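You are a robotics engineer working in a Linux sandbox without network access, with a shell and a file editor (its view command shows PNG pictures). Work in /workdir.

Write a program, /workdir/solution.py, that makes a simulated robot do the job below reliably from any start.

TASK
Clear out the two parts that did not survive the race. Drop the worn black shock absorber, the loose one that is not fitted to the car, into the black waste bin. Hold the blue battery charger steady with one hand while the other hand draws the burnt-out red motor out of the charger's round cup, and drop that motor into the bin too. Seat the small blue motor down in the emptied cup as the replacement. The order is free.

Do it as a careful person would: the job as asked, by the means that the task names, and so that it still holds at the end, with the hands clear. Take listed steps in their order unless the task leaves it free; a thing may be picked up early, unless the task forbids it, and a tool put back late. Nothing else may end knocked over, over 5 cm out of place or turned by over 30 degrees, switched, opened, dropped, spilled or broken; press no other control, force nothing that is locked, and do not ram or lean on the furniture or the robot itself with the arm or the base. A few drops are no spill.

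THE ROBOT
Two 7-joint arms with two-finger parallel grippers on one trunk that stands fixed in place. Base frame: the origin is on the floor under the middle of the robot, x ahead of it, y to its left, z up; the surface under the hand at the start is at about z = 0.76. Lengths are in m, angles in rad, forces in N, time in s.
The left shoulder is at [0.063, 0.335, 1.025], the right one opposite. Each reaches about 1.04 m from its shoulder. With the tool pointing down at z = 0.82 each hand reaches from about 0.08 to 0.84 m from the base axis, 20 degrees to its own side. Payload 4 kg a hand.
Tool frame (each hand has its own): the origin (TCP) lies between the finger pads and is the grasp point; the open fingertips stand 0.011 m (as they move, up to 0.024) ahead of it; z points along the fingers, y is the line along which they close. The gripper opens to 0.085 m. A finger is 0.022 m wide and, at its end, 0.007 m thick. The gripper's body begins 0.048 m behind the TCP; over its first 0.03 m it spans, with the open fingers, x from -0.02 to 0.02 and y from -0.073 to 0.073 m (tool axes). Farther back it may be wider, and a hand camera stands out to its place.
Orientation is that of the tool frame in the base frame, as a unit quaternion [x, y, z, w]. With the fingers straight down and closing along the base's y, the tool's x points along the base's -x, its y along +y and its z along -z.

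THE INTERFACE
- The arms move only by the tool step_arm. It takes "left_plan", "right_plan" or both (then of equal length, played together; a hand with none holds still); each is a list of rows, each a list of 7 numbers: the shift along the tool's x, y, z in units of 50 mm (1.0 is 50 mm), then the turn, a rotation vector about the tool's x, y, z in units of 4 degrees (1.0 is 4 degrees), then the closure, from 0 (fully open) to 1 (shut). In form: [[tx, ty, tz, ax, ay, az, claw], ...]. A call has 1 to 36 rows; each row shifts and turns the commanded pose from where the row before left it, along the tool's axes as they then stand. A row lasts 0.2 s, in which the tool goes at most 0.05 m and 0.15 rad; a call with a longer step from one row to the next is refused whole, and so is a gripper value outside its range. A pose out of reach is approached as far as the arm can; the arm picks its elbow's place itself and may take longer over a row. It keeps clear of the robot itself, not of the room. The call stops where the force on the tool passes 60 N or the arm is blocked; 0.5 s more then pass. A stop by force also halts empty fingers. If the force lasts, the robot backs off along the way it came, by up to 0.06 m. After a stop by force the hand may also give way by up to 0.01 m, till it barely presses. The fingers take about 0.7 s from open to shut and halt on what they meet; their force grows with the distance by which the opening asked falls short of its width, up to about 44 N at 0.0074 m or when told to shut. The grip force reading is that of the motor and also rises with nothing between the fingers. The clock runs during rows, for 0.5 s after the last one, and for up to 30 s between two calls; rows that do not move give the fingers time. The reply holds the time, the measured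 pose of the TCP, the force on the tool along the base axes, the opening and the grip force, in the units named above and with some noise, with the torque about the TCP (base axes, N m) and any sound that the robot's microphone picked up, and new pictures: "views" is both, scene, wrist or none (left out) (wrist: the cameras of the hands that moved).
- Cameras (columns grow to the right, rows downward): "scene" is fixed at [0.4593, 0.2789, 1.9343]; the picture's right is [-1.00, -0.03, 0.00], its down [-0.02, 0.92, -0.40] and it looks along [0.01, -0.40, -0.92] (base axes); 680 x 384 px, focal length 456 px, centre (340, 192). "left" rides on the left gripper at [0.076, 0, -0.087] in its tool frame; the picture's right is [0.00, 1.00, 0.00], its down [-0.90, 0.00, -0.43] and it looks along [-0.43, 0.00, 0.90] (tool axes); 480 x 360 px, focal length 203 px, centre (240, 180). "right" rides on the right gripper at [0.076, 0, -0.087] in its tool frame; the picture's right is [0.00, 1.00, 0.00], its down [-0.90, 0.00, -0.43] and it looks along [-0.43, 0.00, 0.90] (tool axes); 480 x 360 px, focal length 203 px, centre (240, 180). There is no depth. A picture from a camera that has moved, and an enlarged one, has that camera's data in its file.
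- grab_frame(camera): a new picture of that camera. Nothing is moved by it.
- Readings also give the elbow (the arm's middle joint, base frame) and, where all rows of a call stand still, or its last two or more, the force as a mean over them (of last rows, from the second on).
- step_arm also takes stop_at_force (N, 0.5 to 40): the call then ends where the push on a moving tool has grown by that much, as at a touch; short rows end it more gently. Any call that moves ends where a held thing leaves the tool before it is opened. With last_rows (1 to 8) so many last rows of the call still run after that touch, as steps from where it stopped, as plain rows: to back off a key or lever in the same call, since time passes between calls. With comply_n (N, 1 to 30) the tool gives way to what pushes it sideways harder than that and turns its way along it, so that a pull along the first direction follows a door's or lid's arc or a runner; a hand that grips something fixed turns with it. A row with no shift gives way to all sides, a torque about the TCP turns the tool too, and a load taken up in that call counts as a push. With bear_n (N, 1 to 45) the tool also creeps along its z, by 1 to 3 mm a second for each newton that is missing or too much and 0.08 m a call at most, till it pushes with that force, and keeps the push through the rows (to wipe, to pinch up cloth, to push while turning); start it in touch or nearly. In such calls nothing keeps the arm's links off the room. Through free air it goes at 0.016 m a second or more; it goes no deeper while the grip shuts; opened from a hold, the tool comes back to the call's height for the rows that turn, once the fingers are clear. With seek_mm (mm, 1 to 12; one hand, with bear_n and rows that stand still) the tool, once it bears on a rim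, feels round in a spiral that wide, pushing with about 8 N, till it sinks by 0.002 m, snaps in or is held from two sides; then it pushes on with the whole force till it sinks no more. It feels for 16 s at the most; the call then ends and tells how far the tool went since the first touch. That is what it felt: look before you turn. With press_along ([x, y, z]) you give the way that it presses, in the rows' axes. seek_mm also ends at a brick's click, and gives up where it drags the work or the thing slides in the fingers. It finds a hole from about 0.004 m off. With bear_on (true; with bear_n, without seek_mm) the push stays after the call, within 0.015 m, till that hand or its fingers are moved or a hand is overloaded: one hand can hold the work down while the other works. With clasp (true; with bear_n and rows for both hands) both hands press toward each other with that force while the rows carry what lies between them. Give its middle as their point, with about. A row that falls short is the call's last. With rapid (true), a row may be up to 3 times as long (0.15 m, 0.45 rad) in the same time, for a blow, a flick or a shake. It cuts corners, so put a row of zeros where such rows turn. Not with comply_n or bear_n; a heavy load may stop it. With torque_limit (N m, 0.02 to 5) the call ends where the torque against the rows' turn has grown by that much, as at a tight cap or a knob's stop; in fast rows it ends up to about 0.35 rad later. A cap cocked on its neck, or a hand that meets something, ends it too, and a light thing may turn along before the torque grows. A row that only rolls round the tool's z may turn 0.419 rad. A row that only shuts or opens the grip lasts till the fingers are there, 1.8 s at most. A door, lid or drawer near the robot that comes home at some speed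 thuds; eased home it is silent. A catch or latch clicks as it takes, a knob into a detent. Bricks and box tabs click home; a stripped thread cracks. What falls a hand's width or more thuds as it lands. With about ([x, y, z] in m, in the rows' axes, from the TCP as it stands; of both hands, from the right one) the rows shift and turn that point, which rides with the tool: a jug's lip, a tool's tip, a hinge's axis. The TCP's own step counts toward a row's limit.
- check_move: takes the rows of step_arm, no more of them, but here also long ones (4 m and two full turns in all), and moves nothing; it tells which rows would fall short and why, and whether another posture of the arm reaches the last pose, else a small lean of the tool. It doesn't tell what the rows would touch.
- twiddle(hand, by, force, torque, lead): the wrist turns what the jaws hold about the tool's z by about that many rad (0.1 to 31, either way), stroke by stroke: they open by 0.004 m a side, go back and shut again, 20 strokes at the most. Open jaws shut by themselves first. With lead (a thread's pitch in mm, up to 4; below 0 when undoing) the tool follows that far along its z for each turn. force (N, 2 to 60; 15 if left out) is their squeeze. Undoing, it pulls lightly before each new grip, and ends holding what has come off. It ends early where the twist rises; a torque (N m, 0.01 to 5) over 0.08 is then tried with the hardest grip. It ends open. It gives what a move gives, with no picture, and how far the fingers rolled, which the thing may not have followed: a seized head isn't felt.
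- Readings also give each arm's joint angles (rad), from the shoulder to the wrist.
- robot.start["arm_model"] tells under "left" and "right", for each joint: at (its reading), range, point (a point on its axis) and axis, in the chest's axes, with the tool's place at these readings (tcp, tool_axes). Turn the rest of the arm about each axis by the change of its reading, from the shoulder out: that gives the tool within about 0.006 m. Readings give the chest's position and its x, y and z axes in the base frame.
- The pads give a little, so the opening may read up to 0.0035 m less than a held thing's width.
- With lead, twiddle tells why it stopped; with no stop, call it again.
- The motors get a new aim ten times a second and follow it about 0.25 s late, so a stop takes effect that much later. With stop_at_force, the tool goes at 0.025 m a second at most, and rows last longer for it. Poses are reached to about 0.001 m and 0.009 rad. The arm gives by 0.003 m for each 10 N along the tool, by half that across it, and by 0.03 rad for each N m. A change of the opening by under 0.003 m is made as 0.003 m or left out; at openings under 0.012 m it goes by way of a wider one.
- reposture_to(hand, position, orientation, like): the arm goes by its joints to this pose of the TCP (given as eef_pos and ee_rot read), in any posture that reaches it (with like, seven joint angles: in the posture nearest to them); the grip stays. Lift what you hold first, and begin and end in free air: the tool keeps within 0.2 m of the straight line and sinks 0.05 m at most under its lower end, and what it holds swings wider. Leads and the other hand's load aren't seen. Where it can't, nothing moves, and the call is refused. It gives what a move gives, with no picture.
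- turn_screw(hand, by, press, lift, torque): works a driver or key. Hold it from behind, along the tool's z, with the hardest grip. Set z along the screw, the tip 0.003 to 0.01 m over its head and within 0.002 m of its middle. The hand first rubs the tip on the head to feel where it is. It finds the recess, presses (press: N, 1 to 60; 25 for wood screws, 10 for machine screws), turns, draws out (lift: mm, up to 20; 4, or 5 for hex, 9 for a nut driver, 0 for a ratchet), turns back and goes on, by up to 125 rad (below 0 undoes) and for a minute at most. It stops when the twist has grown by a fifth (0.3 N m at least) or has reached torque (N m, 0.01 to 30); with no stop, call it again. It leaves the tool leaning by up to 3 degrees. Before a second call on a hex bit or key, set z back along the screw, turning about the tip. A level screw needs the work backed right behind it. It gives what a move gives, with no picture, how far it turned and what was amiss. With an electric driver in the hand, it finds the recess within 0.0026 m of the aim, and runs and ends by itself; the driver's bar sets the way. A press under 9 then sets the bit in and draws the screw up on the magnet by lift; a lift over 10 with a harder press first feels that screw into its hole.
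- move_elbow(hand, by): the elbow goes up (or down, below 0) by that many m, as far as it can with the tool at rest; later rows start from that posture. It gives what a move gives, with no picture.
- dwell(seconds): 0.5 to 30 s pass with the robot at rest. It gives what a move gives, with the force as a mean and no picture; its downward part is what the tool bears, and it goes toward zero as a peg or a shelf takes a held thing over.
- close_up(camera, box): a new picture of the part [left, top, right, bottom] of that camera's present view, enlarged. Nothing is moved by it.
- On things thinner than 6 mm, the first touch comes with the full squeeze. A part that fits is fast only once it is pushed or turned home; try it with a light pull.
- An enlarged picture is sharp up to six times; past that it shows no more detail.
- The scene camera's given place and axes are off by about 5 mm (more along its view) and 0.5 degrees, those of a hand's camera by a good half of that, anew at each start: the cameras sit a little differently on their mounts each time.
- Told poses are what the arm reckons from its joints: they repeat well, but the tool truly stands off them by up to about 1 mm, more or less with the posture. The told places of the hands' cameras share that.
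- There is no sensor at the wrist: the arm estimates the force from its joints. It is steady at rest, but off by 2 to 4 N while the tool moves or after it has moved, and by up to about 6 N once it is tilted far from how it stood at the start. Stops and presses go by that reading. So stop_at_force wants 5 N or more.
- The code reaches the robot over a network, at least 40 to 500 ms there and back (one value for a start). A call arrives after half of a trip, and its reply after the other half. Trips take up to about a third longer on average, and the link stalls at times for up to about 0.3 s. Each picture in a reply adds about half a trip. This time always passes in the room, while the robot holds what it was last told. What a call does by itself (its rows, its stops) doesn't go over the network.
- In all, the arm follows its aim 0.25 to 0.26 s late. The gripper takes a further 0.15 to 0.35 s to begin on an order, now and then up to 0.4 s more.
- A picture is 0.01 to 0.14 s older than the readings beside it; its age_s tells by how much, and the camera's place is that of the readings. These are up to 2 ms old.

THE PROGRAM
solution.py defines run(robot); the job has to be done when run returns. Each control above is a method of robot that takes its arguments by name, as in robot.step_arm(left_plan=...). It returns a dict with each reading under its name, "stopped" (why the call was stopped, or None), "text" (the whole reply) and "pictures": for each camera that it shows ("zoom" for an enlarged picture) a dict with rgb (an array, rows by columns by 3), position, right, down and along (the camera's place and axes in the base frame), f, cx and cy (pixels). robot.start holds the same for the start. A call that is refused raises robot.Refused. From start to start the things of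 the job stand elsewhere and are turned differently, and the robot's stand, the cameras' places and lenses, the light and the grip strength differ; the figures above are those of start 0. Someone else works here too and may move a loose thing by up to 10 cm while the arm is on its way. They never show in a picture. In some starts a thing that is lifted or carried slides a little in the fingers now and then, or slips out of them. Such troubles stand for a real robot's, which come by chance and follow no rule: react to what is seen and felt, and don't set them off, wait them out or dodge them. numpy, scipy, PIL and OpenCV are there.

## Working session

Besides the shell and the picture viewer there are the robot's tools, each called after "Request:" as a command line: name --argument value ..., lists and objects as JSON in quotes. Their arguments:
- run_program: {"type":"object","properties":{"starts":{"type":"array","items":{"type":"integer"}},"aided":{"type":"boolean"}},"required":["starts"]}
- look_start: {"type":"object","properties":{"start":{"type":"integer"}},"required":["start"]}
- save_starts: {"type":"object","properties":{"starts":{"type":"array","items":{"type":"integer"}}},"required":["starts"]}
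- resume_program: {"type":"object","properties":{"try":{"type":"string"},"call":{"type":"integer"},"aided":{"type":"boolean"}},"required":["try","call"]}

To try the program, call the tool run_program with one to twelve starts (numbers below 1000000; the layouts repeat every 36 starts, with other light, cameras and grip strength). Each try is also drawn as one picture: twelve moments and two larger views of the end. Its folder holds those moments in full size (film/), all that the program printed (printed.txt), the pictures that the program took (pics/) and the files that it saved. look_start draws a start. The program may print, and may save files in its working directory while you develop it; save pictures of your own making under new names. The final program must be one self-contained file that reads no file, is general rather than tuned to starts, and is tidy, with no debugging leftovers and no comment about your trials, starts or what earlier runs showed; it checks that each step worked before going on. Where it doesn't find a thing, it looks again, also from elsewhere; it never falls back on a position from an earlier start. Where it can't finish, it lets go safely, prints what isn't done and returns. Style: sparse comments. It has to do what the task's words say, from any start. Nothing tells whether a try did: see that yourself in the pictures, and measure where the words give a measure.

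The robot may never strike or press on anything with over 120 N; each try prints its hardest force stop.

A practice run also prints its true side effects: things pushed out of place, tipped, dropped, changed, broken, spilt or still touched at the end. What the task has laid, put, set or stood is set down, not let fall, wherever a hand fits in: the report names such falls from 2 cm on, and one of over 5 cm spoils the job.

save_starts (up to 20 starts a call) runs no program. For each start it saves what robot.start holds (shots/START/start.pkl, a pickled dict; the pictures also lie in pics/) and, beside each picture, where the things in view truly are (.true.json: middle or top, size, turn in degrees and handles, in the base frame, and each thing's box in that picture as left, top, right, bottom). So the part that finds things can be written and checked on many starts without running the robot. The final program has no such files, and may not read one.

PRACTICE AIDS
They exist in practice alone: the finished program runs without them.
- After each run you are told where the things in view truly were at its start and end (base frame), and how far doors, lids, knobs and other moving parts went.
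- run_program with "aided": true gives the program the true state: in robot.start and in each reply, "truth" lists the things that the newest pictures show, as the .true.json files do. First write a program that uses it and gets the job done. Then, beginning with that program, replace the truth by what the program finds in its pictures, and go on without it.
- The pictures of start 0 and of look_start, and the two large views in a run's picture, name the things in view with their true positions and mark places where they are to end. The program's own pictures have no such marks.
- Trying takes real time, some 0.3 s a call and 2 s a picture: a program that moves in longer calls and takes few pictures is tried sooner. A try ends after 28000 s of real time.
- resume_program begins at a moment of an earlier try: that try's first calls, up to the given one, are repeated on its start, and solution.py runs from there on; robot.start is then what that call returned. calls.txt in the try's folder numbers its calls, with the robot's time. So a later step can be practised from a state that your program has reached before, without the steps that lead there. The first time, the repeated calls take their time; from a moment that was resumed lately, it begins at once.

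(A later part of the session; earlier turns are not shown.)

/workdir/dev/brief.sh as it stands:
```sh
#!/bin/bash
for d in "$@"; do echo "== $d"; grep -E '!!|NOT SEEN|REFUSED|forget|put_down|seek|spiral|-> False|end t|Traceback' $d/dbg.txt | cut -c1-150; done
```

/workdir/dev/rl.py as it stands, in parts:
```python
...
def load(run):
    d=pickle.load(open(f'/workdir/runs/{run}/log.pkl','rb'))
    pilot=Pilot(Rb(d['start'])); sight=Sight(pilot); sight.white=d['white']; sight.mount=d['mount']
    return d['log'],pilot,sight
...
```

Request:
run_program --starts '[111,112,114,116,119,120,121,122,123,124,125,126]' --aided true

```text
start 111: the program ran to its end; ended at 194 s after 107 calls; force stops 0; side effects: none; picture: runs/029_start111/film.png
truly, at the start (base frame, m): shock absorber middle [0.834, -0.178, 0.781], turned -90.0 degrees; waste bin middle [0.277, -0.16, 0.895], turned 97.0 degrees; battery charger middle [0.579, 0.053, 0.79], turned -103.0 degrees; electric motor middle [0.545, 0.004, 0.829], turned -103.0 degrees; electric motor middle [0.811, 0.057, 0.8], turned -14.0 degrees; charger motor cup top [0.545, 0.004, 0.802], turned -103.0 degrees; charger mode dial middle [0.537, 0.109, 0.81], turned to 0.0 degrees (shut 0.0, open 120.0)
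truly, at the end (base frame, m): waste bin middle [0.277, -0.16, 0.895], turned 97.0 degrees; battery charger middle [0.579, 0.053, 0.79], turned -103.0 degrees; electric motor middle [0.546, 0.006, 0.829], turned -24.0 degrees; charger motor cup top [0.545, 0.005, 0.802], turned -103.0 degrees; motor shaft middle [0.546, 0.006, 0.836], turned to -0.0 degrees (shut 0.0, open 360.0); charger mode dial middle [0.537, 0.109, 0.81], turned to 0.0 degrees (shut 0.0, open 120.0); upper washers drawer middle [0.93, 0.22, 1.008], slid to 0.0 (shut 0.0, open 0.125); charger start key middle [0.525, 0.061, 0.802], slid to -0.0 (shut 0.0, open 0.002); upper wheel nuts drawer middle [0.93, 0.317, 1.008], slid to 0.0 (shut 0.0, open 0.125); battery charger cord middle [0.713, -0.061, 0.794]; front right car wheel middle [0.656, -0.277, 0.793], turned to -0.0 degrees (shut 0.0, open 360.0); lower washers drawer middle [0.93, 0.22, 0.935], slid to 0.0 (shut 0.0, open 0.125); sponge middle [0.59, 0.28, 0.776]
truly, parts that move: charger mode dial turns from 0 (shut) to 120 (open) degrees: 0 at the start, 0 to 0 on the way, 0 at the end; lower washers drawer slides from 0 (shut) to 125 (open) mm: 0 at the start, 0 to 0 on the way, 0 at the end; motor shaft turns from 0 (shut) to 360 (open) degrees: 0 at the start, 0 to 1.9 on the way, -0 at the end; upper washers drawer slides from 0 (shut) to 125 (open) mm: 0 at the start, 0 to 0 on the way, 0 at the end; upper bearings drawer slides from 0 (shut) to 125 (open) mm: 0 at the start, 0 to 0 on the way, 0 at the end; lower bearings drawer slides from 0 (shut) to 125 (open) mm: 0 at the start, 0 to 0 on the way, 0 at the end; front right car wheel turns from 0 (shut) to 360 (open) degrees: -0 at the start, -0 to -0 on the way, -0 at the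 end; front suspension arm turns from 0 (shut) to 6 (open) degrees: -0 at the start, -0 to -0 on the way, -0 at the end
Done: the shock absorber and the red motor are in the bin, and the blue motor is in the cup.

start 112: the program ran to its end; ended at 159 s after 89 calls; force stops 0; side effects: none; picture: runs/029_start112/film.png
truly, at the start (base frame, m): shock absorber middle [0.884, -0.078, 0.781], turned -90.0 degrees; waste bin middle [0.354, -0.206, 0.895], turned 104.0 degrees; battery charger middle [0.685, 0.027, 0.79], turned 9.0 degrees; electric motor middle [0.743, 0.014, 0.829], turned 9.0 degrees; electric motor middle [0.99, 0.169, 0.8], turned -31.0 degrees; charger motor cup top [0.743, 0.014, 0.802], turned 9.0 degrees
truly, at the end (base frame, m): shock absorber middle [0.363, -0.219, 0.772], turned -158.0 degrees; waste bin middle [0.353, -0.207, 0.895], turned 105.0 degrees; battery charger middle [0.685, 0.027, 0.79], turned 9.0 degrees; electric motor middle [0.307, -0.251, 0.791], turned -23.0 degrees; electric motor middle [0.742, 0.013, 0.829], turned -25.0 degrees; charger motor cup top [0.743, 0.014, 0.802], turned 9.0 degrees; charger mode dial middle [0.649, -0.034, 0.81], turned to 0.0 degrees (shut 0.0, open 120.0); front right car wheel middle [0.706, -0.177, 0.793], turned to -0.0 degrees (shut 0.0, open 360.0); motor shaft middle [0.742, 0.013, 0.836], turned to -0.0 degrees (shut 0.0, open 360.0); sponge middle [0.64, 0.38, 0.776]; charger start key middle [0.699, -0.026, 0.802], slid to -0.0 (shut 0.0, open 0.002); front suspension arm middle [0.701, -0.212, 0.782], turned to -0.0 degrees (shut 0.0, open 6.0); battery pack middle [0.718, 0.37, 0.771], turned -82.0 degrees; paint brush middle [0.55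, 0.39, 0.768], turned -90.0 degrees; lower washers drawer middle [0.98, 0.319, 0.935], slid to 0.0 (shut 0.0, open 0.125); aerial nut middle [0.803, -0.258, 0.823], turned -90.0 degrees
truly, parts that move: motor shaft turns from 0 (shut) to 360 (open) degrees: 0 at the start, 0 to 0.4 on the way, -0 at the end; motor shaft turns from 0 (shut) to 360 (open) degrees: 0 at the start, 0 to 0 on the way, 0 at the end; motor shaft turns from 0 (shut) to 360 (open) degrees: -0 at the start, -0 to -0 on the way, -0 at the end; charger mode dial turns from 0 (shut) to 120 (open) degrees: 0 at the start, 0 to 0 on the way, 0 at the end; charger start key slides from 0 (shut) to 2 (open) mm: -0 at the start, -0 to -0 on the way, -0 at the end; front right car wheel turns from 0 (shut) to 360 (open) degrees: -0 at the start, -0 to -0 on the way, -0 at the end; front suspension arm turns from 0 (shut) to 6 (open) degrees: -0 at the start, -0 to -0 on the way, -0 at the end; front suspension arm turns from 0 (shut) to 6 (open) degrees: -0 at the start, -0 to -0 on the way, -0 at the end
Done: the shock absorber and the red motor are in the bin, and the blue motor is in the cup.

start 114: the program ran to its end; ended at 154 s after 93 calls; force stops 0; side effects: none; picture: runs/029_start114/film.png
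truly, at the start (base frame, m): shock absorber middle [0.884, -0.128, 0.781], turned -90.0 degrees; waste bin middle [0.437, -0.133, 0.895], turned 53.0 degrees; battery charger middle [0.708, 0.027, 0.79], turned 95.0 degrees; electric motor middle [0.725, 0.084, 0.829], turned 95.0 degrees; electric motor middle [0.865, 0.17, 0.8], turned -91.0 degrees; charger motor cup top [0.725, 0.083, 0.802], turned 95.0 degrees
truly, at the end (base frame, m): shock absorber middle [0.417, -0.145, 0.772], turned -147.0 degrees; waste bin middle [0.438, -0.132, 0.895], turned 53.0 degrees; battery charger middle [0.708, 0.027, 0.79], turned 95.0 degrees; electric motor middle [0.476, -0.108, 0.782], turned 116.0 degrees; electric motor middle [0.725, 0.083, 0.829], turned -91.0 degrees; charger motor cup top [0.725, 0.083, 0.802], turned 95.0 degrees; motor shaft middle [0.725, 0.083, 0.836], turned to -0.0 degrees (shut 0.0, open 360.0); battery charger cord middle [0.733, 0.034, 0.808]; charger start key middle [0.762, 0.036, 0.802], slid to -0.0 (shut 0.0, open 0.002)
truly, parts that move: charger mode dial turns from 0 (shut) to 120 (open) degrees: 0 at the start, 0 to 0 on the way, 0 at the end; charger start key slides from 0 (shut) to 2 (open) mm: -0 at the start, -0 to -0 on the way, -0 at the end; front right car wheel turns from 0 (shut) to 360 (open) degrees: -0 at the start, -0 to -0 on the way, -0 at the end; motor shaft turns from 0 (shut) to 360 (open) degrees: 0 at the start, -0.6 to 0 on the way, -0 at the end; right steering hub turns from -18 (shut) to 18 (open) degrees: -0 at the start, -0 to -0 on the way, -0 at the end; rear right car wheel turns from 0 (shut) to 360 (open) degrees: -0 at the start, -0 to -0 on the way, -0 at the end; front suspension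 arm turns from 0 (shut) to 6 (open) degrees: -0 at the start, -0 to -0 on the way, -0 at the end; front suspension arm turns from 0 (shut) to 6 (open) degrees: -0 at the start, -0 to -0 on the way, -0 at the end
Done: the shock absorber and the red motor are in the bin, and the blue motor is in the cup.

start 116: the program ran to its end; ended at 189 s after 101 calls; force stops 0; side effects: none; picture: runs/029_start116/film.png
truly, at the start (base frame, m): shock absorber middle [0.516, 0.028, 0.781], turned 90.0 degrees; waste bin middle [0.947, 0.228, 0.895], turned -104.0 degrees; battery charger middle [0.749, -0.161, 0.79], turned 135.0 degrees; electric motor middle [0.726, -0.106, 0.829], turned 135.0 degrees; electric motor middle [0.408, -0.275, 0.8], turned 28.0 degrees; charger motor cup top [0.726, -0.106, 0.802], turned 135.0 degrees; upper washers drawer middle [0.42, -0.369, 1.008], slid to 0.0 (shut 0.0, open 0.125); lower washers drawer middle [0.42, -0.369, 0.935], slid to 0.0 (shut 0.0, open 0.125); upper wheel nuts drawer middle [0.42, -0.466, 1.008], slid to 0.0 (shut 0.0, open 0.125); hex driver middle [0.373, -0.017, 0.849], turned 86.0 degrees; hex driver middle [0.371, -0.037, 0.849], turned 86.0 degrees; hex driver middle [0.363, -0.139, 0.849], turned 86.0 degrees; hex driver middle [0.365, -0.119, 0.849], turned 86.0 degrees; hex driver middle [0.37, -0.058, 0.849], turned 86.0 degrees; hex driver middle [0.367, -0.098, 0.849], turned 86.0 degrees; hex driver middle [0.368, -0.078, 0.849], turned 86.0 degrees
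truly, at the end (base frame, m): waste bin middle [0.925, 0.219, 0.895], turned -103.0 degrees; battery charger middle [0.749, -0.161, 0.79], turned 135.0 degrees; electric motor middle [0.917, 0.219, 0.782], turned 110.0 degrees; electric motor middle [0.726, -0.107, 0.829], turned 92.0 degrees; charger motor cup top [0.726, -0.106, 0.802], turned 135.0 degrees; upper washers drawer middle [0.42, -0.369, 1.008], slid to 0.0 (shut 0.0, open 0.125)
truly, parts that move: upper washers drawer slides from 0 (shut) to 125 (open) mm: 0 at the start, 0 to 0 on the way, 0 at the end; lower washers drawer slides from 0 (shut) to 125 (open) mm: 0 at the start, 0 to 0 on the way, 0 at the end; upper wheel nuts drawer slides from 0 (shut) to 125 (open) mm: 0 at the start, 0 to 0 on the way, 0 at the end; front left car wheel turns from 0 (shut) to 360 (open) degrees: -0 at the start, -0 to -0 on the way, -0 at the end; front suspension arm turns from 0 (shut) to 6 (open) degrees: -0 at the start, -0 to -0 on the way, -0 at the end; front right car wheel turns from 0 (shut) to 360 (open) degrees: -0 at the start, -0 to -0 on the way, -0 at the end; front suspension arm turns from 0 (shut) to 6 (open) degrees: -0 at the start, -0 to -0 on the way, -0 at the end; rear right car wheel turns from 0 (shut) to 360 (open) degrees: -0 at the start, -0 to -0 on the way, -0 at the end
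Done: the shock absorber and the red motor are in the bin, and the blue motor is in the cup.

start 119: the program ran to its end; ended at 173 s after 93 calls; force stops 0; side effects: none; picture: runs/029_start119/film.png
truly, at the start (base frame, m): shock absorber middle [0.884, -0.078, 0.781], turned -90.0 degrees; waste bin middle [0.393, -0.214, 0.895], turned 35.0 degrees; battery charger middle [0.593, 0.116, 0.79], turned -50.0 degrees; electric motor middle [0.611, 0.06, 0.829], turned -50.0 degrees; electric motor middle [0.86, 0.194, 0.8], turned -19.0 degrees; charger motor cup top [0.611, 0.06, 0.802], turned -50.0 degrees; charger mode dial middle [0.523, 0.116, 0.81], turned to 0.0 degrees (shut 0.0, open 120.0)
truly, at the end (base frame, m): shock absorber middle [0.392, -0.23, 0.772], turned -136.0 degrees; waste bin middle [0.392, -0.214, 0.895], turned 35.0 degrees; battery charger middle [0.593, 0.116, 0.79], turned -50.0 degrees; electric motor middle [0.611, 0.06, 0.829], turned -12.0 degrees; charger motor cup top [0.611, 0.06, 0.802], turned -50.0 degrees; motor shaft middle [0.611, 0.06, 0.836], turned to -0.0 degrees (shut 0.0, open 360.0); charger mode dial middle [0.523, 0.116, 0.81], turned to 0.0 degrees (shut 0.0, open 120.0); charger start key middle [0.554, 0.077, 0.802], slid to -0.0 (shut 0.0, open 0.002); front right car wheel middle [0.706, -0.177, 0.793], turned to -0.0 degrees (shut 0.0, open 360.0); right steering hub middle [0.709, -0.193, 0.792], turned to -0.0 degrees (shut -18.0, open 18.0); front suspension arm middle [0.701, -0.212, 0.782], turned to -0.0 degrees (shut 0.0, open 6.0); aerial nut middle [0.803, -0.258, 0.823], turned -90.0 degrees
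truly, parts that move: charger mode dial turns from 0 (shut) to 120 (open) degrees: 0 at the start, 0 to 0 on the way, 0 at the end; lower washers drawer slides from 0 (shut) to 125 (open) mm: 0 at the start, 0 to 0 on the way, 0 at the end; upper washers drawer slides from 0 (shut) to 125 (open) mm: 0 at the start, 0 to 0 on the way, 0 at the end; upper bearings drawer slides from 0 (shut) to 125 (open) mm: 0 at the start, 0 to 0 on the way, 0 at the end; lower bearings drawer slides from 0 (shut) to 125 (open) mm: 0 at the start, 0 to 0 on the way, 0 at the end; motor shaft turns from 0 (shut) to 360 (open) degrees: -0 at the start, -0 to 2.7 on the way, -0 at the end; rear right car wheel turns from 0 (shut) to 360 (open) degrees: -0 at the start, -0 to -0 on the way, -0 at the end; front right car wheel turns from 0 (shut) to 360 (open) degrees: -0 at the start, -0 to -0 on the way, -0 at the end
Done: the shock absorber and the red motor are in the bin, and the blue motor is in the cup.

start 120: the program ran to its end; ended at 155 s after 90 calls; force stops 0; side effects: none; picture: runs/029_start120/film.png
truly, at the start (base frame, m): shock absorber middle [0.834, -0.028, 0.781], turned -90.0 degrees; waste bin middle [0.331, -0.09, 0.895], turned -64.0 degrees; battery charger middle [0.615, 0.166, 0.79], turned -79.0 degrees; electric motor middle [0.604, 0.108, 0.829], turned -79.0 degrees; electric motor middle [0.877, 0.256, 0.8], turned -117.0 degrees; charger motor cup top [0.604, 0.108, 0.802], turned -79.0 degrees
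truly, at the end (base frame, m): waste bin middle [0.331, -0.09, 0.895], turned -64.0 degrees; battery charger middle [0.615, 0.166, 0.79], turned -79.0 degrees; electric motor middle [0.363, -0.06, 0.782], turned -39.0 degrees; electric motor middle [0.604, 0.107, 0.829], turned -92.0 degrees; charger motor cup top [0.604, 0.108, 0.802], turned -79.0 degrees
truly, parts that move: motor shaft turns from 0 (shut) to 360 (open) degrees: -0 at the start, -0 to -0 on the way, 0 at the end; rear right car wheel turns from 0 (shut) to 360 (open) degrees: -0 at the start, -0 to -0 on the way, -0 at the end; rear suspension arm turns from 0 (shut) to 6 (open) degrees: -0 at the start, -0 to -0 on the way, -0 at the end; spur gear turns from 0 (shut) to 360 (open) degrees: -0 at the start, -0 to -0 on the way, -0 at the end; charger start key slides from 0 (shut) to 2 (open) mm: -0 at the start, -0 to -0 on the way, -0 at the end; front right car wheel turns from 0 (shut) to 360 (open) degrees: -0 at the start, -0 to -0 on the way, -0 at the end; front suspension arm turns from 0 (shut) to 6 (open) degrees: -0 at the start, -0 to -0 on the way, -0 at the end; charger mode dial turns from 0 (shut) to 120 (open) degrees: 0 at the start, 0 to 0 on the way, 0 at the end
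Done: the shock absorber and the red motor are in the bin, and the blue motor is in the cup.

start 121: the program ran to its end; ended at 161 s after 93 calls; force stops 0; side effects: none; picture: runs/029_start121/film.png
truly, at the start (base frame, m): shock absorber middle [0.834, -0.128, 0.781], turned -90.0 degrees; waste bin middle [0.329, -0.308, 0.895], turned 93.0 degrees; battery charger middle [0.595, 0.059, 0.79], turned -124.0 degrees; electric motor middle [0.546, 0.026, 0.829], turned -124.0 degrees; electric motor middle [0.854, 0.147, 0.8], turned 147.0 degrees; charger motor cup top [0.546, 0.026, 0.802], turned -124.0 degrees
truly, at the end (base frame, m): shock absorber middle [0.355, -0.257, 0.771], turned -88.0 degrees; waste bin middle [0.328, -0.309, 0.895], turned 93.0 degrees; battery charger middle [0.595, 0.059, 0.79], turned -124.0 degrees; electric motor middle [0.301, -0.358, 0.782], turned -72.0 degrees; electric motor middle [0.546, 0.026, 0.829], turned 147.0 degrees; charger motor cup top [0.546, 0.026, 0.802], turned -124.0 degrees; spray bottle trigger middle [0.835, -0.572, 0.985], turned to -0.0 degrees (shut 0.0, open 20.0); battery pack middle [0.505, -0.62, 0.771], turned -94.0 degrees; oil bottle cap middle [0.755, -0.58, 0.863], turned -90.0 degrees; battery pack middle [0.575, -0.61, 0.771], turned -87.0 degrees
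truly, parts that move: motor shaft turns from 0 (shut) to 360 (open) degrees: 0 at the start, 0 to 6.5 on the way, 0 at the end; charger mode dial turns from 0 (shut) to 120 (open) degrees: 0 at the start, 0 to 0 on the way, 0 at the end; charger start key slides from 0 (shut) to 2 (open) mm: -0 at the start, -0 to -0 on the way, -0 at the end; motor shaft turns from 0 (shut) to 360 (open) degrees: -0 at the start, -0 to -0 on the way, 0 at the end; motor shaft turns from 0 (shut) to 360 (open) degrees: 0 at the start, 0 to 0 on the way, 0 at the end; front right car wheel turns from 0 (shut) to 360 (open) degrees: -0 at the start, -0 to -0 on the way, -0 at the end; upper bearings drawer slides from 0 (shut) to 125 (open) mm: 0 at the start, 0 to 0 on the way, 0 at the end; lower washers drawer slides from 0 (shut) to 125 (open) mm: 0 at the start, 0 to 0 on the way, 0 at the end
Done: the shock absorber and the red motor are in the bin, and the blue motor is in the cup.

start 122: the program ran to its end; ended at 268 s after 137 calls; force stops 0; side effects: none; picture: runs/029_start122/film.png
truly, at the start (base frame, m): shock absorber middle [0.834, -0.128, 0.781], turned -90.0 degrees; waste bin middle [0.318, -0.157, 0.895], turned -116.0 degrees; battery charger middle [0.475, 0.121, 0.79], turned -95.0 degrees; electric motor middle [0.448, 0.068, 0.829], turned -95.0 degrees; electric motor middle [0.815, 0.158, 0.8], turned 116.0 degrees; charger motor cup top [0.448, 0.068, 0.802], turned -95.0 degrees; charger mode dial middle [0.426, 0.171, 0.81], turned to 0.0 degrees (shut 0.0, open 120.0); charger start key middle [0.42, 0.121, 0.802], slid to -0.0 (shut 0.0, open 0.002)
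truly, at the end (base frame, m): waste bin middle [0.318, -0.157, 0.895], turned -116.0 degrees; battery charger middle [0.475, 0.121, 0.79], turned -95.0 degrees; electric motor middle [0.448, 0.07, 0.829], turned -164.0 degrees; charger motor cup top [0.448, 0.068, 0.802], turned -95.0 degrees; upper screws drawer middle [0.93, 0.56, 1.008], slid to 0.0 (shut 0.0, open 0.125); drive pins drawer middle [0.93, 0.463, 1.008], slid to 0.0 (shut 0.0, open 0.125); front right car wheel middle [0.656, -0.227, 0.793], turned to -0.0 degrees (shut 0.0, open 360.0); lower screws drawer middle [0.93, 0.56, 0.935], slid to 0.0 (shut 0.0, open 0.125); charger plug middle [0.559, -0.005, 0.781], turned -89.0 degrees; shocks drawer middle [0.93, 0.463, 0.935], slid to 0.0 (shut 0.0, open 0.125); front suspension arm middle [0.651, -0.262, 0.782], turned to -0.0 degrees (shut 0.0, open 6.0); pit towel middle [0.65, 0.528, 0.761], its own corners [[0.532, 0.618, 0.763], [0.527, 0.449, 0.761], [0.764, 0.443, 0.761], [0.768, 0.612, 0.761]], 100% lying open; motor shaft middle [0.448, 0.07, 0.836], turned to -0.0 degrees (shut 0.0, open 360.0)
truly, parts that move: charger mode dial turns from 0 (shut) to 120 (open) degrees: 0 at the start, 0 to 0 on the way, 0 at the end; charger start key slides from 0 (shut) to 2 (open) mm: -0 at the start, -0 to -0 on the way, -0 at the end; lower washers drawer slides from 0 (shut) to 125 (open) mm: 0 at the start, 0 to 0 on the way, 0 at the end; upper washers drawer slides from 0 (shut) to 125 (open) mm: 0 at the start, 0 to 0 on the way, 0 at the end; upper bearings drawer slides from 0 (shut) to 125 (open) mm: 0 at the start, 0 to 0 on the way, 0 at the end; lower bearings drawer slides from 0 (shut) to 125 (open) mm: 0 at the start, 0 to 0 on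 the way, 0 at the end; lower wheel nuts drawer slides from 0 (shut) to 125 (open) mm: 0 at the start, 0 to 0 on the way, 0 at the end; motor shaft turns from 0 (shut) to 360 (open) degrees: 0 at the start, 0 to 0 on the way, -0 at the end
Done: the shock absorber and the red motor are in the bin, and the blue motor is in the cup.

start 123: the program ran to its end; ended at 215 s after 107 calls; force stops 0; side effects: none; picture: runs/029_start123/film.png
truly, at the start (base frame, m): shock absorber middle [0.783, -0.101, 0.769], turned 3.0 degrees; waste bin middle [0.408, -0.281, 0.895], turned 65.0 degrees; battery charger middle [0.508, 0.066, 0.79], turned -38.0 degrees; electric motor middle [0.537, 0.014, 0.829], turned -38.0 degrees; electric motor middle [0.919, 0.164, 0.8], turned -56.0 degrees; charger motor cup top [0.537, 0.014, 0.802], turned -38.0 degrees; charger mode dial middle [0.439, 0.052, 0.81], turned to 0.0 degrees (shut 0.0, open 120.0)
truly, at the end (base frame, m): waste bin middle [0.408, -0.281, 0.895], turned 65.0 degrees; battery charger middle [0.508, 0.066, 0.79], turned -38.0 degrees; electric motor middle [0.406, -0.246, 0.782], turned -42.0 degrees; electric motor middle [0.536, 0.015, 0.829], turned -61.0 degrees; charger motor cup top [0.537, 0.015, 0.802], turned -38.0 degrees; motor shaft middle [0.536, 0.015, 0.836], turned to -0.0 degrees (shut 0.0, open 360.0); front right car wheel middle [0.656, -0.177, 0.793], turned to 0.0 degrees (shut 0.0, open 360.0); charger mode dial middle [0.439, 0.052, 0.81], turned to 0.0 degrees (shut 0.0, open 120.0); front suspension arm middle [0.651, -0.212, 0.782], turned to -0.0 degrees (shut 0.0, open 6.0); upper washers drawer middle [0.93, 0.319, 1.008], slid to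 0.0 (shut 0.0, open 0.125); charger start key middle [0.478, 0.02, 0.802], slid to -0.0 (shut 0.0, open 0.002); battery charger cord middle [0.701, 0.066, 0.79]; front suspension arm middle [0.645, -0.291, 0.782], turned to -0.0 degrees (shut 0.0, open 6.0)
truly, parts that move: charger mode dial turns from 0 (shut) to 120 (open) degrees: 0 at the start, 0 to 0 on the way, 0 at the end; motor shaft turns from 0 (shut) to 360 (open) degrees: -0 at the start, -0 to -0 on the way, -0 at the end; front right car wheel turns from 0 (shut) to 360 (open) degrees: -0 at the start, -0 to -0 on the way, 0 at the end; front suspension arm turns from 0 (shut) to 6 (open) degrees: -0 at the start, -0 to -0 on the way, -0 at the end; rear right car wheel turns from 0 (shut) to 360 (open) degrees: -0 at the start, -0 to -0 on the way, -0 at the end; right steering hub turns from -18 (shut) to 18 (open) degrees: -0 at the start, -0 to -0 on the way, -0 at the end; charger start key slides from 0 (shut) to 2 (open) mm: -0 at the start, -0 to -0 on the way, -0 at the end; front left car wheel turns from 0 (shut) to 360 (open) degrees: 0 at the start, 0 to 0 on the way, 0 at the end
Done: the shock absorber and the red motor are in the bin, and the blue motor is in the cup.

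start 124: the program ran to its end; ended at 165 s after 98 calls; force stops 0; side effects: none; picture: runs/029_start124/film.png
truly, at the start (base frame, m): shock absorber middle [0.834, -0.028, 0.781], turned -90.0 degrees; waste bin middle [0.364, 0.039, 0.895], turned -58.0 degrees; battery charger middle [0.65, 0.18, 0.79], turned -90.0 degrees; electric motor middle [0.628, 0.125, 0.829], turned -90.0 degrees; electric motor middle [0.893, 0.214, 0.8], turned 24.0 degrees; charger motor cup top [0.628, 0.125, 0.802], turned -90.0 degrees
truly, at the end (base frame, m): waste bin middle [0.363, 0.039, 0.895], turned -58.0 degrees; battery charger middle [0.65, 0.18, 0.79], turned -90.0 degrees; electric motor middle [0.323, 0.089, 0.782], turned -86.0 degrees; electric motor middle [0.629, 0.126, 0.829], turned 18.0 degrees; charger motor cup top [0.628, 0.125, 0.802], turned -90.0 degrees; upper washers drawer middle [0.93, 0.369, 1.008], slid to 0.0 (shut 0.0, open 0.125); upper wheel nuts drawer middle [0.93, 0.466, 1.008], slid to 0.0 (shut 0.0, open 0.125); charger mode dial middle [0.596, 0.225, 0.81], turned to 0.0 degrees (shut 0.0, open 120.0); lower washers drawer middle [0.93, 0.369, 0.935], slid to 0.0 (shut 0.0, open 0.125); motor shaft middle [0.629, 0.126, 0.836], turned to 0.0 degrees (shut 0.0, open 360.0); lower wheel nuts drawer middle [0.93, 0.466, 0.935], slid to 0.0 (shut 0.0, open 0.125); drive pins drawer middle [0.93, 0.563, 1.008], slid to 0.0 (shut 0.0, open 0.125); charger start key middle [0.595, 0.175, 0.802], slid to -0.0 (shut 0.0, open 0.002); sponge middle [0.59, 0.43, 0.776]; battery pack middle [0.668, 0.42, 0.771], turned -82.0 degrees
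truly, parts that move: motor shaft turns from 0 (shut) to 360 (open) degrees: 0 at the start, -2.6 to 0 on the way, 0 at the end; motor shaft turns from 0 (shut) to 360 (open) degrees: 0 at the start, 0 to 0 on the way, 0 at the end; motor shaft turns from 0 (shut) to 360 (open) degrees: 0 at the start, 0 to 0 on the way, 0 at the end; front right car wheel turns from 0 (shut) to 360 (open) degrees: -0 at the start, -0 to -0 on the way, -0 at the end; charger start key slides from 0 (shut) to 2 (open) mm: -0 at the start, -0 to -0 on the way, -0 at the end; front suspension arm turns from 0 (shut) to 6 (open) degrees: -0 at the start, -0 to -0 on the way, -0 at the end; rear right car wheel turns from 0 (shut) to 360 (open) degrees: -0 at the start, -0 to -0 on the way, -0 at the end; rear suspension arm turns from 0 (shut) to 6 (open) degrees: -0 at the start, -0 to -0 on the way, -0 at the end
Done: the shock absorber and the red motor are in the bin, and the blue motor is in the cup.

start 125: the program ran to its end; ended at 175 s after 97 calls; force stops 0; side effects: none; picture: runs/029_start125/film.png
truly, at the start (base frame, m): shock absorber middle [0.516, 0.128, 0.781], turned 90.0 degrees; waste bin middle [0.957, 0.159, 0.895], turned -30.0 degrees; battery charger middle [0.7, -0.08, 0.79], turned 90.0 degrees; electric motor middle [0.722, -0.025, 0.829], turned 90.0 degrees; electric motor middle [0.369, -0.178, 0.8], turned -167.0 degrees; charger motor cup top [0.722, -0.025, 0.802], turned 90.0 degrees; upper washers drawer middle [0.42, -0.269, 1.008], slid to 0.0 (shut 0.0, open 0.125); upper wheel nuts drawer middle [0.42, -0.366, 1.008], slid to 0.0 (shut 0.0, open 0.125); lower washers drawer middle [0.42, -0.269, 0.935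], slid to 0.0 (shut 0.0, open 0.125); lower wheel nuts drawer middle [0.42, -0.366, 0.935], slid to 0.0 (shut 0.0, open 0.125); drive pins drawer middle [0.42, -0.463, 1.008], slid to 0.0 (shut 0.0, open 0.125); upper bearings drawer middle [0.42, -0.269, 0.862], slid to 0.0 (shut 0.0, open 0.125); hex driver middle [0.373, 0.083, 0.849], turned 86.0 degrees; hex driver middle [0.371, 0.063, 0.849], turned 86.0 degrees; hex driver middle [0.37, 0.042, 0.849], turned 86.0 degrees; hex driver middle [0.363, -0.039, 0.849], turned 86.0 degrees
truly, at the end (base frame, m): shock absorber middle [0.997, 0.133, 0.771], turned -170.0 degrees; waste bin middle [0.959, 0.157, 0.895], turned -31.0 degrees; battery charger middle [0.7, -0.08, 0.79], turned 90.0 degrees; electric motor middle [0.958, 0.163, 0.782], turned -37.0 degrees; electric motor middle [0.722, -0.025, 0.829], turned -172.0 degrees; charger motor cup top [0.722, -0.025, 0.802], turned 90.0 degrees; upper washers drawer middle [0.42, -0.269, 1.008], slid to 0.0 (shut 0.0, open 0.125); upper wheel nuts drawer middle [0.42, -0.366, 1.008], slid to 0.0 (shut 0.0, open 0.125); lower washers drawer middle [0.42, -0.269, 0.935], slid to 0.0 (shut 0.0, open 0.125)
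truly, parts that move: upper washers drawer slides from 0 (shut) to 125 (open) mm: 0 at the start, 0 to 0 on the way, 0 at the end; upper wheel nuts drawer slides from 0 (shut) to 125 (open) mm: 0 at the start, 0 to 0 on the way, 0 at the end; lower washers drawer slides from 0 (shut) to 125 (open) mm: 0 at the start, 0 to 0 on the way, 0 at the end; lower wheel nuts drawer slides from 0 (shut) to 125 (open) mm: 0 at the start, 0 to 0 on the way, 0 at the end; drive pins drawer slides from 0 (shut) to 125 (open) mm: 0 at the start, 0 to 0 on the way, 0 at the end; upper bearings drawer slides from 0 (shut) to 125 (open) mm: 0 at the start, 0 to 0 on the way, 0 at the end; motor shaft turns from 0 (shut) to 360 (open) degrees: 0 at the start, 0 to 1.8 on the way, -0 at the end; upper spur gears drawer slides from 0 (shut) to 125 (open) mm: 0 at the start, 0 to 0 on the way, 0 at the end
Done: the shock absorber and the red motor are in the bin, and the blue motor is in the cup.

start 126: the program ran to its end; ended at 193 s after 98 calls; force stops 0; side effects: none; picture: runs/029_start126/film.png
truly, at the start (base frame, m): shock absorber middle [0.834, -0.128, 0.781], turned -90.0 degrees; waste bin middle [0.358, -0.274, 0.895], turned -86.0 degrees; battery charger middle [0.563, 0.13, 0.79], turned 172.0 degrees; electric motor middle [0.512, 0.159, 0.829], turned 172.0 degrees; electric motor middle [0.865, 0.134, 0.8], turned 163.0 degrees; charger motor cup top [0.512, 0.159, 0.802], turned 172.0 degrees
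truly, at the end (base frame, m): shock absorber middle [0.331, -0.284, 0.772], turned -94.0 degrees; waste bin middle [0.358, -0.274, 0.895], turned -86.0 degrees; battery charger middle [0.563, 0.13, 0.79], turned 172.0 degrees; electric motor middle [0.404, -0.248, 0.782], turned 129.0 degrees; electric motor middle [0.512, 0.159, 0.829], turned 174.0 degrees; charger motor cup top [0.512, 0.159, 0.802], turned 172.0 degrees; charger mode dial middle [0.615, 0.177, 0.81], turned to 0.0 degrees (shut 0.0, open 120.0); charger start key middle [0.566, 0.185, 0.802], slid to -0.0 (shut 0.0, open 0.002); upper washers drawer middle [0.93, 0.269, 1.008], slid to 0.0 (shut 0.0, open 0.125); front right car wheel middle [0.656, -0.227, 0.793], turned to -0.0 degrees (shut 0.0, open 360.0); charger plug middle [0.516, -0.006, 0.781], turned -87.0 degrees; front suspension arm middle [0.651, -0.262, 0.782], turned to -0.0 degrees (shut 0.0, open 6.0); lower washers drawer middle [0.93, 0.269, 0.935], slid to 0.0 (shut 0.0, open 0.125)
truly, parts that move: charger mode dial turns from 0 (shut) to 120 (open) degrees: 0 at the start, 0 to 0 on the way, 0 at the end; lower washers drawer slides from 0 (shut) to 125 (open) mm: 0 at the start, 0 to 0 on the way, 0 at the end; motor shaft turns from 0 (shut) to 360 (open) degrees: 0 at the start, 0 to 0.1 on the way, -0 at the end; upper wheel nuts drawer slides from 0 (shut) to 125 (open) mm: 0 at the start, 0 to 0 on the way, 0 at the end; upper washers drawer slides from 0 (shut) to 125 (open) mm: 0 at the start, 0 to 0 on the way, 0 at the end; drive pins drawer slides from 0 (shut) to 125 (open) mm: 0 at the start, 0 to 0 on the way, 0 at the end; front right car wheel turns from 0 (shut) to 360 (open) degrees: -0 at the start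, -0 to -0 on the way, -0 at the end; charger start key slides from 0 (shut) to 2 (open) mm: -0 at the start, -0 to -0 on the way, -0 at the end
Done: the shock absorber and the red motor are in the bin, and the blue motor is in the cup.
```

```bash
cd /workdir; dev/brief.sh runs/029_*; grep -E "bin|thud|carry|->.*tilt" runs/029_start116/dbg.txt | cut -c1-140
```

```text
== runs/029_start111
 NOT SEEN blue pic5
   !! Upset the blue motor was moved
end t 194.0 cpu 46
== runs/029_start112
   !! NoWay no hand can get at the shock absorber
   !! NoWay no hand can get at the shock absorber
forget shock pic5
end t 158.7 cpu 30
== runs/029_start114
 NOT SEEN blue pic4
end t 153.9 cpu 27
== runs/029_start116
   !! NoWay no hand can get at the blue motor
   !! NoWay no hand can get at the blue motor
forget blue pic23
end t 189.2 cpu 43
== runs/029_start119
 NOT SEEN blue pic4
end t 173.3 cpu 32
== runs/029_start120
end t 155.2 cpu 32
== runs/029_start121
   !! NoWay no hand can get at the shock absorber
   !! NoWay no hand can get at the shock absorber
forget shock pic5
   !! NoWay no hand can get at the shock absorber
   !! NoWay no hand can get at the shock absorber
forget shock pic25
end t 161.4 cpu 38
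== runs/029_start122
 NOT SEEN blue pic4
  !! Upset the blue motor slipped out of the fingers
   !! Upset the blue motor slipped out of the fingers
  forget charger pic38
end t 268.2 cpu 54
== runs/029_start123
   !! NoWay no hand can get at the shock absorber
end t 214.7 cpu 38
== runs/029_start124
end t 165.3 cpu 33
== runs/029_start125
 NOT SEEN blue pic4
   !! NoWay no hand can get at the shock absorber
   !! NoWay no hand can get at the shock absorber
forget shock pic6
end t 174.8 cpu 38
== runs/029_start126
   !! NoWay no hand can get at the shock absorber
   !! NoWay no hand can get at the shock absorber
forget shock pic5
end t 192.6 cpu 39
 -> bench [0.456 -0.132 0.760] 180 [0.950 0.240 0.760] yaw0 err[3.0 12.0] true yaw-104 tilt0 [0.752 -0.156 0.800] yaw136 err[3.0 5.0] true y
  carry  t=41
   -> [0.907 0.215 1.100] tilt 75
  = bin pic13 [0.945 0.227 0.760] yaw0 err[-2.0 -1.0] true yaw-104 tilt0
  lower_into_bin  t=49
  # step_arm 54.0 ['heard: thud']
  carry  t=105
   -> [0.945 0.227 1.100] tilt 75
  = bin pic23 [0.949 0.229 0.760] yaw0 err[2.0 1.0] true yaw-104 tilt0
  lower_into_bin  t=112
  # step_arm 115.5 ['heard: thud']
  carry  t=171
   -> [0.723 -0.102 0.911] tilt 20
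   -> pic32 moved [0.9 -0.4 2.0] [0.724 -0.105 0.886] ax[-0.00 0.00 1.00] err[0.3 -0.3 -0.6] true yaw92 tilt0
```

```bash
cd /workdir; sed -n '/^ throw_away  t=10/,$p' runs/029_start116/dbg.txt | cut -c1-150 | head -40; python - <<'E'
import pickle, numpy as np
L=pickle.load(open('/workdir/runs/029_start116/log.pkl','rb'))['log']
for e in L:
    for t in e['truth'] or []:
        if t['name']=='waste bin' and 'centre' in t: print(e['n'],e['cam'],e['state']['t'],t['centre'],t['yaw'],t['tilt'])
E
```

```text
 throw_away  t=105
  carry  t=105
   -> [0.945 0.227 1.100] tilt 75
  = bin pic23 [0.949 0.229 0.760] yaw0 err[2.0 1.0] true yaw-104 tilt0
  lower_into_bin  t=112
   -> [0.949 0.229 1.090]
  # step_arm 115.5 ['heard: thud']
seat_blue  t=119
 pick_up blue t=119
  close_in blue t=119
   !! NoWay no hand can get at the blue motor
  close_in blue t=119
   !! NoWay no hand can get at the blue motor
forget blue pic23
seat_blue  t=119
 search blue t=119
  look_down_on [0.406 -0.275 0.793] t=119
   park right t=119
   -> left
  = blue pic26 [0.410 -0.276 0.800] ax[0.00 0.00 1.00] err[2.0 -0.7 0.0] true yaw28 tilt0
  lumps 12 [0.380 -0.300 0.795] [0.528 -0.096 0.795] cords 84
 pick_up blue t=132
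  close_in blue t=132
   come_to r [0.412 -0.272 0.822] az-120 t25v w60 m1.8 t=132
    park left t=138
   = blue pic28 [0.408 -0.276 0.800] ax[0.00 0.00 1.00] err[-0.4 -0.6 0.0] true yaw28 tilt0
   lumps 13 [0.380 -0.300 0.795] [0.528 -0.096 0.795] cords 85
   come_to r [0.409 -0.273 0.822] az-120 t20v w48 m1.1 t=157
  pinch r [0.409 -0.273 0.822] az-120 t20v w48 m1.1 t=162
   -> width 0.0352
 hover  t=171
  carry  t=171
   -> [0.723 -0.102 0.911] tilt 20
 lower_into_cup  t=177
  in_hand  t=177
   -> pic32 moved [0.9 -0.4 2.0] [0.724 -0.105 0.886] ax[-0.00 0.00 1.00] err[0.3 -0.3 -0.6] true yaw92 tilt0
  = charger pic33 [0.750 -0.163 0.800] yaw135 err[0.6 -1.5] true yaw135 tilt0
  # step_arm 182.0 ["stopped in row 5 (right hand): the force on the tool changed by as much as was asked; the commanded pose now lies on the row's li
  -> True base [0.7266 -0.1082 0.8019] F[-1.5 -1.5 -0.6]
 = blue pic33 [0.727 -0.108 0.829] ax[-0.00 0.00 1.00] err[2.5 -3.1 -58.1] true yaw92 tilt0
1 scene 0.0 [0.947, 0.228, 0.895] -104.0 0
2 left 0.0 [0.947, 0.228, 0.895] -104.0 0
3 right 0.0 [0.947, 0.228, 0.895] -104.0 0
4 right 9.8 [0.947, 0.228, 0.895] -104.0 0
5 right 9.8 [0.947, 0.228, 0.895] -104.0 0
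6 right 12.2 [0.947, 0.228, 0.895] -104.0 0
7 right 12.2 [0.947, 0.228, 0.895] -104.0 0
8 right 27.4 [0.947, 0.228, 0.895] -104.0 0
9 right 27.4 [0.947, 0.228, 0.895] -104.0 0
10 right 32.5 [0.947, 0.228, 0.895] -104.0 0
11 right 34.8 [0.947, 0.228, 0.895] -104.0 0
12 scene 41.0 [0.947, 0.228, 0.895] -104.0 0
13 right 49.3 [0.947, 0.228, 0.895] -104.0 0
14 right 70.6 [0.947, 0.228, 0.895] -104.0 0
15 right 70.6 [0.947, 0.228, 0.895] -104.0 0
16 right 73.2 [0.947, 0.228, 0.895] -104.0 0
17 right 75.5 [0.947, 0.228, 0.895] -104.0 0
18 left 91.1 [0.947, 0.228, 0.895] -104.0 0
19 left 91.1 [0.947, 0.228, 0.895] -104.0 0
20 left 93.3 [0.947, 0.228, 0.895] -104.0 0
21 left 95.6 [0.947, 0.228, 0.895] -104.0 0
22 scene 105.2 [0.947, 0.228, 0.895] -104.0 0
23 left 112.3 [0.947, 0.228, 0.895] -104.0 0
24 scene 119.3 [0.925, 0.219, 0.895] -103.0 0
25 left 131.7 [0.925, 0.219, 0.895] -103.0 0
26 left 131.7 [0.925, 0.219, 0.895] -103.0 0
27 right 157.2 [0.925, 0.219, 0.895] -103.0 0
28 right 157.2 [0.925, 0.219, 0.895] -103.0 0
29 right 162.3 [0.925, 0.219, 0.895] -103.0 0
30 right 164.7 [0.925, 0.219, 0.895] -103.0 0
31 right 177.4 [0.925, 0.219, 0.895] -103.0 0
32 right 177.4 [0.925, 0.219, 0.895] -103.0 0
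33 right 177.4 [0.925, 0.219, 0.895] -103.0 0
34 right 185.1 [0.925, 0.219, 0.895] -103.0 0
35 right 185.1 [0.925, 0.219, 0.895] -103.0 0
36 right 185.1 [0.925, 0.219, 0.895] -103.0 0
```

View /workdir/runs/029_start116/film.png

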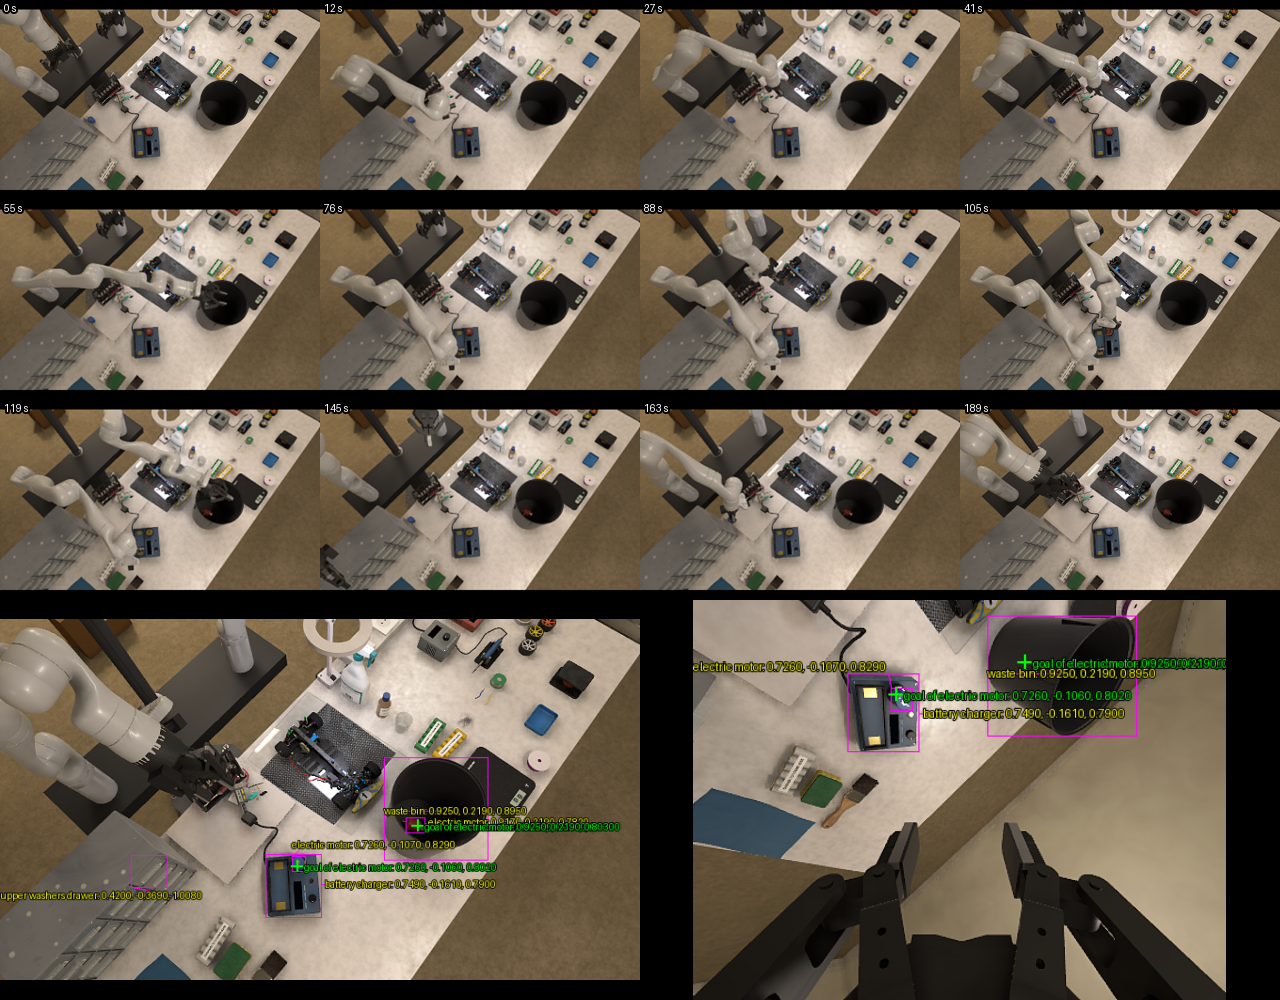

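```bash
cd /workdir; for s in 112 121 125 126; do echo == $s; grep -E "= shock|NoWay|lumps|pinch" runs/029_start$s/dbg.txt | cut -c1-140 | head -14; done; grep -E "= blue|lumps" runs/029_start116/dbg.txt | head -8
```

```text
== 112
 = shock pic5 [0.885 -0.088 0.768] ax[-0.12 -0.99 0.00] err[1.5 -9.6 -13.0] true yaw-90 tilt0
 lumps 4 [0.880 0.036 0.795] [0.888 0.048 0.795] cords 48
   !! NoWay no hand can get at the shock absorber
   !! NoWay no hand can get at the shock absorber
  pinch l [0.618 0.082 0.828] az9 t15 w22 m5.6 t=30
   = shock pic11 [0.884 -0.075 0.781] ax[-0.08 -1.00 0.00] err[-0.2 3.4 0.0] true yaw-90 tilt0
   lumps 6 [0.876 0.032 0.795] [0.940 0.048 0.795] cords 52
  pinch r [0.742 0.012 0.849] az60 t20 w60 m1.6 t=49
   lumps 5 [0.876 0.044 0.795] [0.900 0.048 0.795] cords 55
  pinch l [0.984 0.169 0.820] az-10 t45 w60 m1.5 t=94
   = shock pic27 [0.885 -0.076 0.781] ax[-0.15 -0.99 0.00] err[1.2 1.5 0.0] true yaw-90 tilt0
   lumps 6 [0.880 0.044 0.795] [0.900 0.048 0.795] cords 54
  pinch r [0.876 -0.087 0.800] az46 t40 w36 m-1.3 t=127
== 121
 = shock pic5 [0.837 -0.135 0.768] ax[-0.13 -0.99 0.00] err[3.1 -7.5 -13.0] true yaw-90 tilt0
 lumps 4 [0.824 -0.004 0.795] [0.840 0.000 0.795] cords 48
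   !! NoWay no hand can get at the shock absorber
   !! NoWay no hand can get at the shock absorber
  pinch l [0.667 0.098 0.827] az146 t5v w22 m6.1 t=26
  pinch r [0.546 0.022 0.849] az100 t20 w60 m1.6 t=42
   = shock pic17 [0.835 -0.141 0.768] ax[-0.15 -0.99 0.00] err[1.3 -12.7 -13.0] true yaw-90 tilt0
  pinch l [0.851 0.146 0.822] az20 t25 w60 m2.4 t=90
   !! NoWay no hand can get at the shock absorber
   !! NoWay no hand can get at the shock absorber
  = shock pic28 [0.833 -0.127 0.781] ax[-0.14 -0.99 -0.00] err[-0.6 0.5 0.0] true yaw-90 tilt0
   = shock pic30 [0.835 -0.127 0.781] ax[-0.14 -0.99 0.00] err[0.8 0.5 0.0] true yaw-90 tilt0
  pinch l [0.829 -0.113 0.800] az-58 t40 w36 m-1.5 t=129
== 125
 lumps 2 [0.508 -0.012 0.795] [0.516 -0.012 0.795] cords 0
 lumps 12 [0.508 -0.052 0.795] [0.604 0.000 0.795] cords 0
 lumps 17 [0.504 -0.140 0.795] [0.604 0.000 0.795] cords 0
 lumps 6 [0.512 -0.004 0.795] [0.528 0.000 0.795] cords 43
 = shock pic6 [0.517 0.140 0.768] ax[0.14 0.99 0.00] err[1.2 12.4 -13.0] true yaw90 tilt0
 lumps 8 [0.500 -0.008 0.795] [0.528 0.000 0.795] cords 40
   !! NoWay no hand can get at the shock absorber
   !! NoWay no hand can get at the shock absorber
   lumps 6 [0.500 -0.008 0.795] [0.516 0.000 0.795] cords 44
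  pinch r [0.663 -0.153 0.827] az1 t5v w22 m5.0 t=30
   lumps 7 [0.500 -0.008 0.795] [0.528 0.000 0.795] cords 59
  pinch l [0.722 -0.020 0.849] az-80 t20 w60 m1.6 t=47
  pinch l [0.367 -0.176 0.822] az-50 t25v w60 m1.6 t=95
  = shock pic29 [0.515 0.127 0.781] ax[0.14 0.99 0.00] err[-1.0 -1.1 0.0] true yaw90 tilt0
== 126
 lumps 4 [0.512 -0.008 0.795] [0.524 0.000 0.795] cords 0
 lumps 5 [0.500 -0.008 0.795] [0.516 0.000 0.795] cords 0
 lumps 3 [0.504 -0.016 0.795] [0.516 -0.012 0.795] cords 0
 = shock pic5 [0.834 -0.139 0.768] ax[-0.13 -0.99 0.00] err[-0.4 -10.5 -13.0] true yaw-90 tilt0
   !! NoWay no hand can get at the shock absorber
   !! NoWay no hand can get at the shock absorber
   lumps 4 [0.504 -0.016 0.795] [0.528 -0.008 0.795] cords 20
  pinch r [0.604 0.057 0.826] az0 t0 w22 m6.1 t=38
   lumps 6 [0.500 -0.016 0.795] [0.516 0.000 0.795] cords 50
  pinch l [0.512 0.161 0.849] az-110 t20 w60 m1.6 t=56
  pinch l [0.860 0.132 0.822] az0 t25 w60 m2.4 t=117
  = shock pic28 [0.834 -0.128 0.781] ax[-0.16 -0.99 0.00] err[0.5 -0.2 0.0] true yaw-90 tilt0
   = shock pic30 [0.835 -0.129 0.781] ax[-0.15 -0.99 0.00] err[0.9 -0.8 0.0] true yaw-90 tilt0
  pinch r [0.828 -0.140 0.801] az56 t35 w36 m-0.9 t=162
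 lumps 5 [0.512 -0.096 0.795] [0.528 -0.084 0.795] cords 0
 lumps 8 [0.496 -0.112 0.795] [0.528 -0.096 0.795] cords 0
 lumps 7 [0.500 -0.104 0.795] [0.528 -0.096 0.795] cords 0
 = blue pic5 [0.406 -0.275 0.800] ax[0.00 0.00 1.00] err[-1.9 0.4 0.0] true yaw28 tilt0
 lumps 8 [0.440 -0.296 0.795] [0.528 -0.096 0.795] cords 55
  lumps 9 [0.440 -0.296 0.795] [0.528 -0.096 0.795] cords 50
  = blue pic26 [0.410 -0.276 0.800] ax[0.00 0.00 1.00] err[2.0 -0.7 0.0] true yaw28 tilt0
  lumps 12 [0.380 -0.300 0.795] [0.528 -0.096 0.795] cords 84
```

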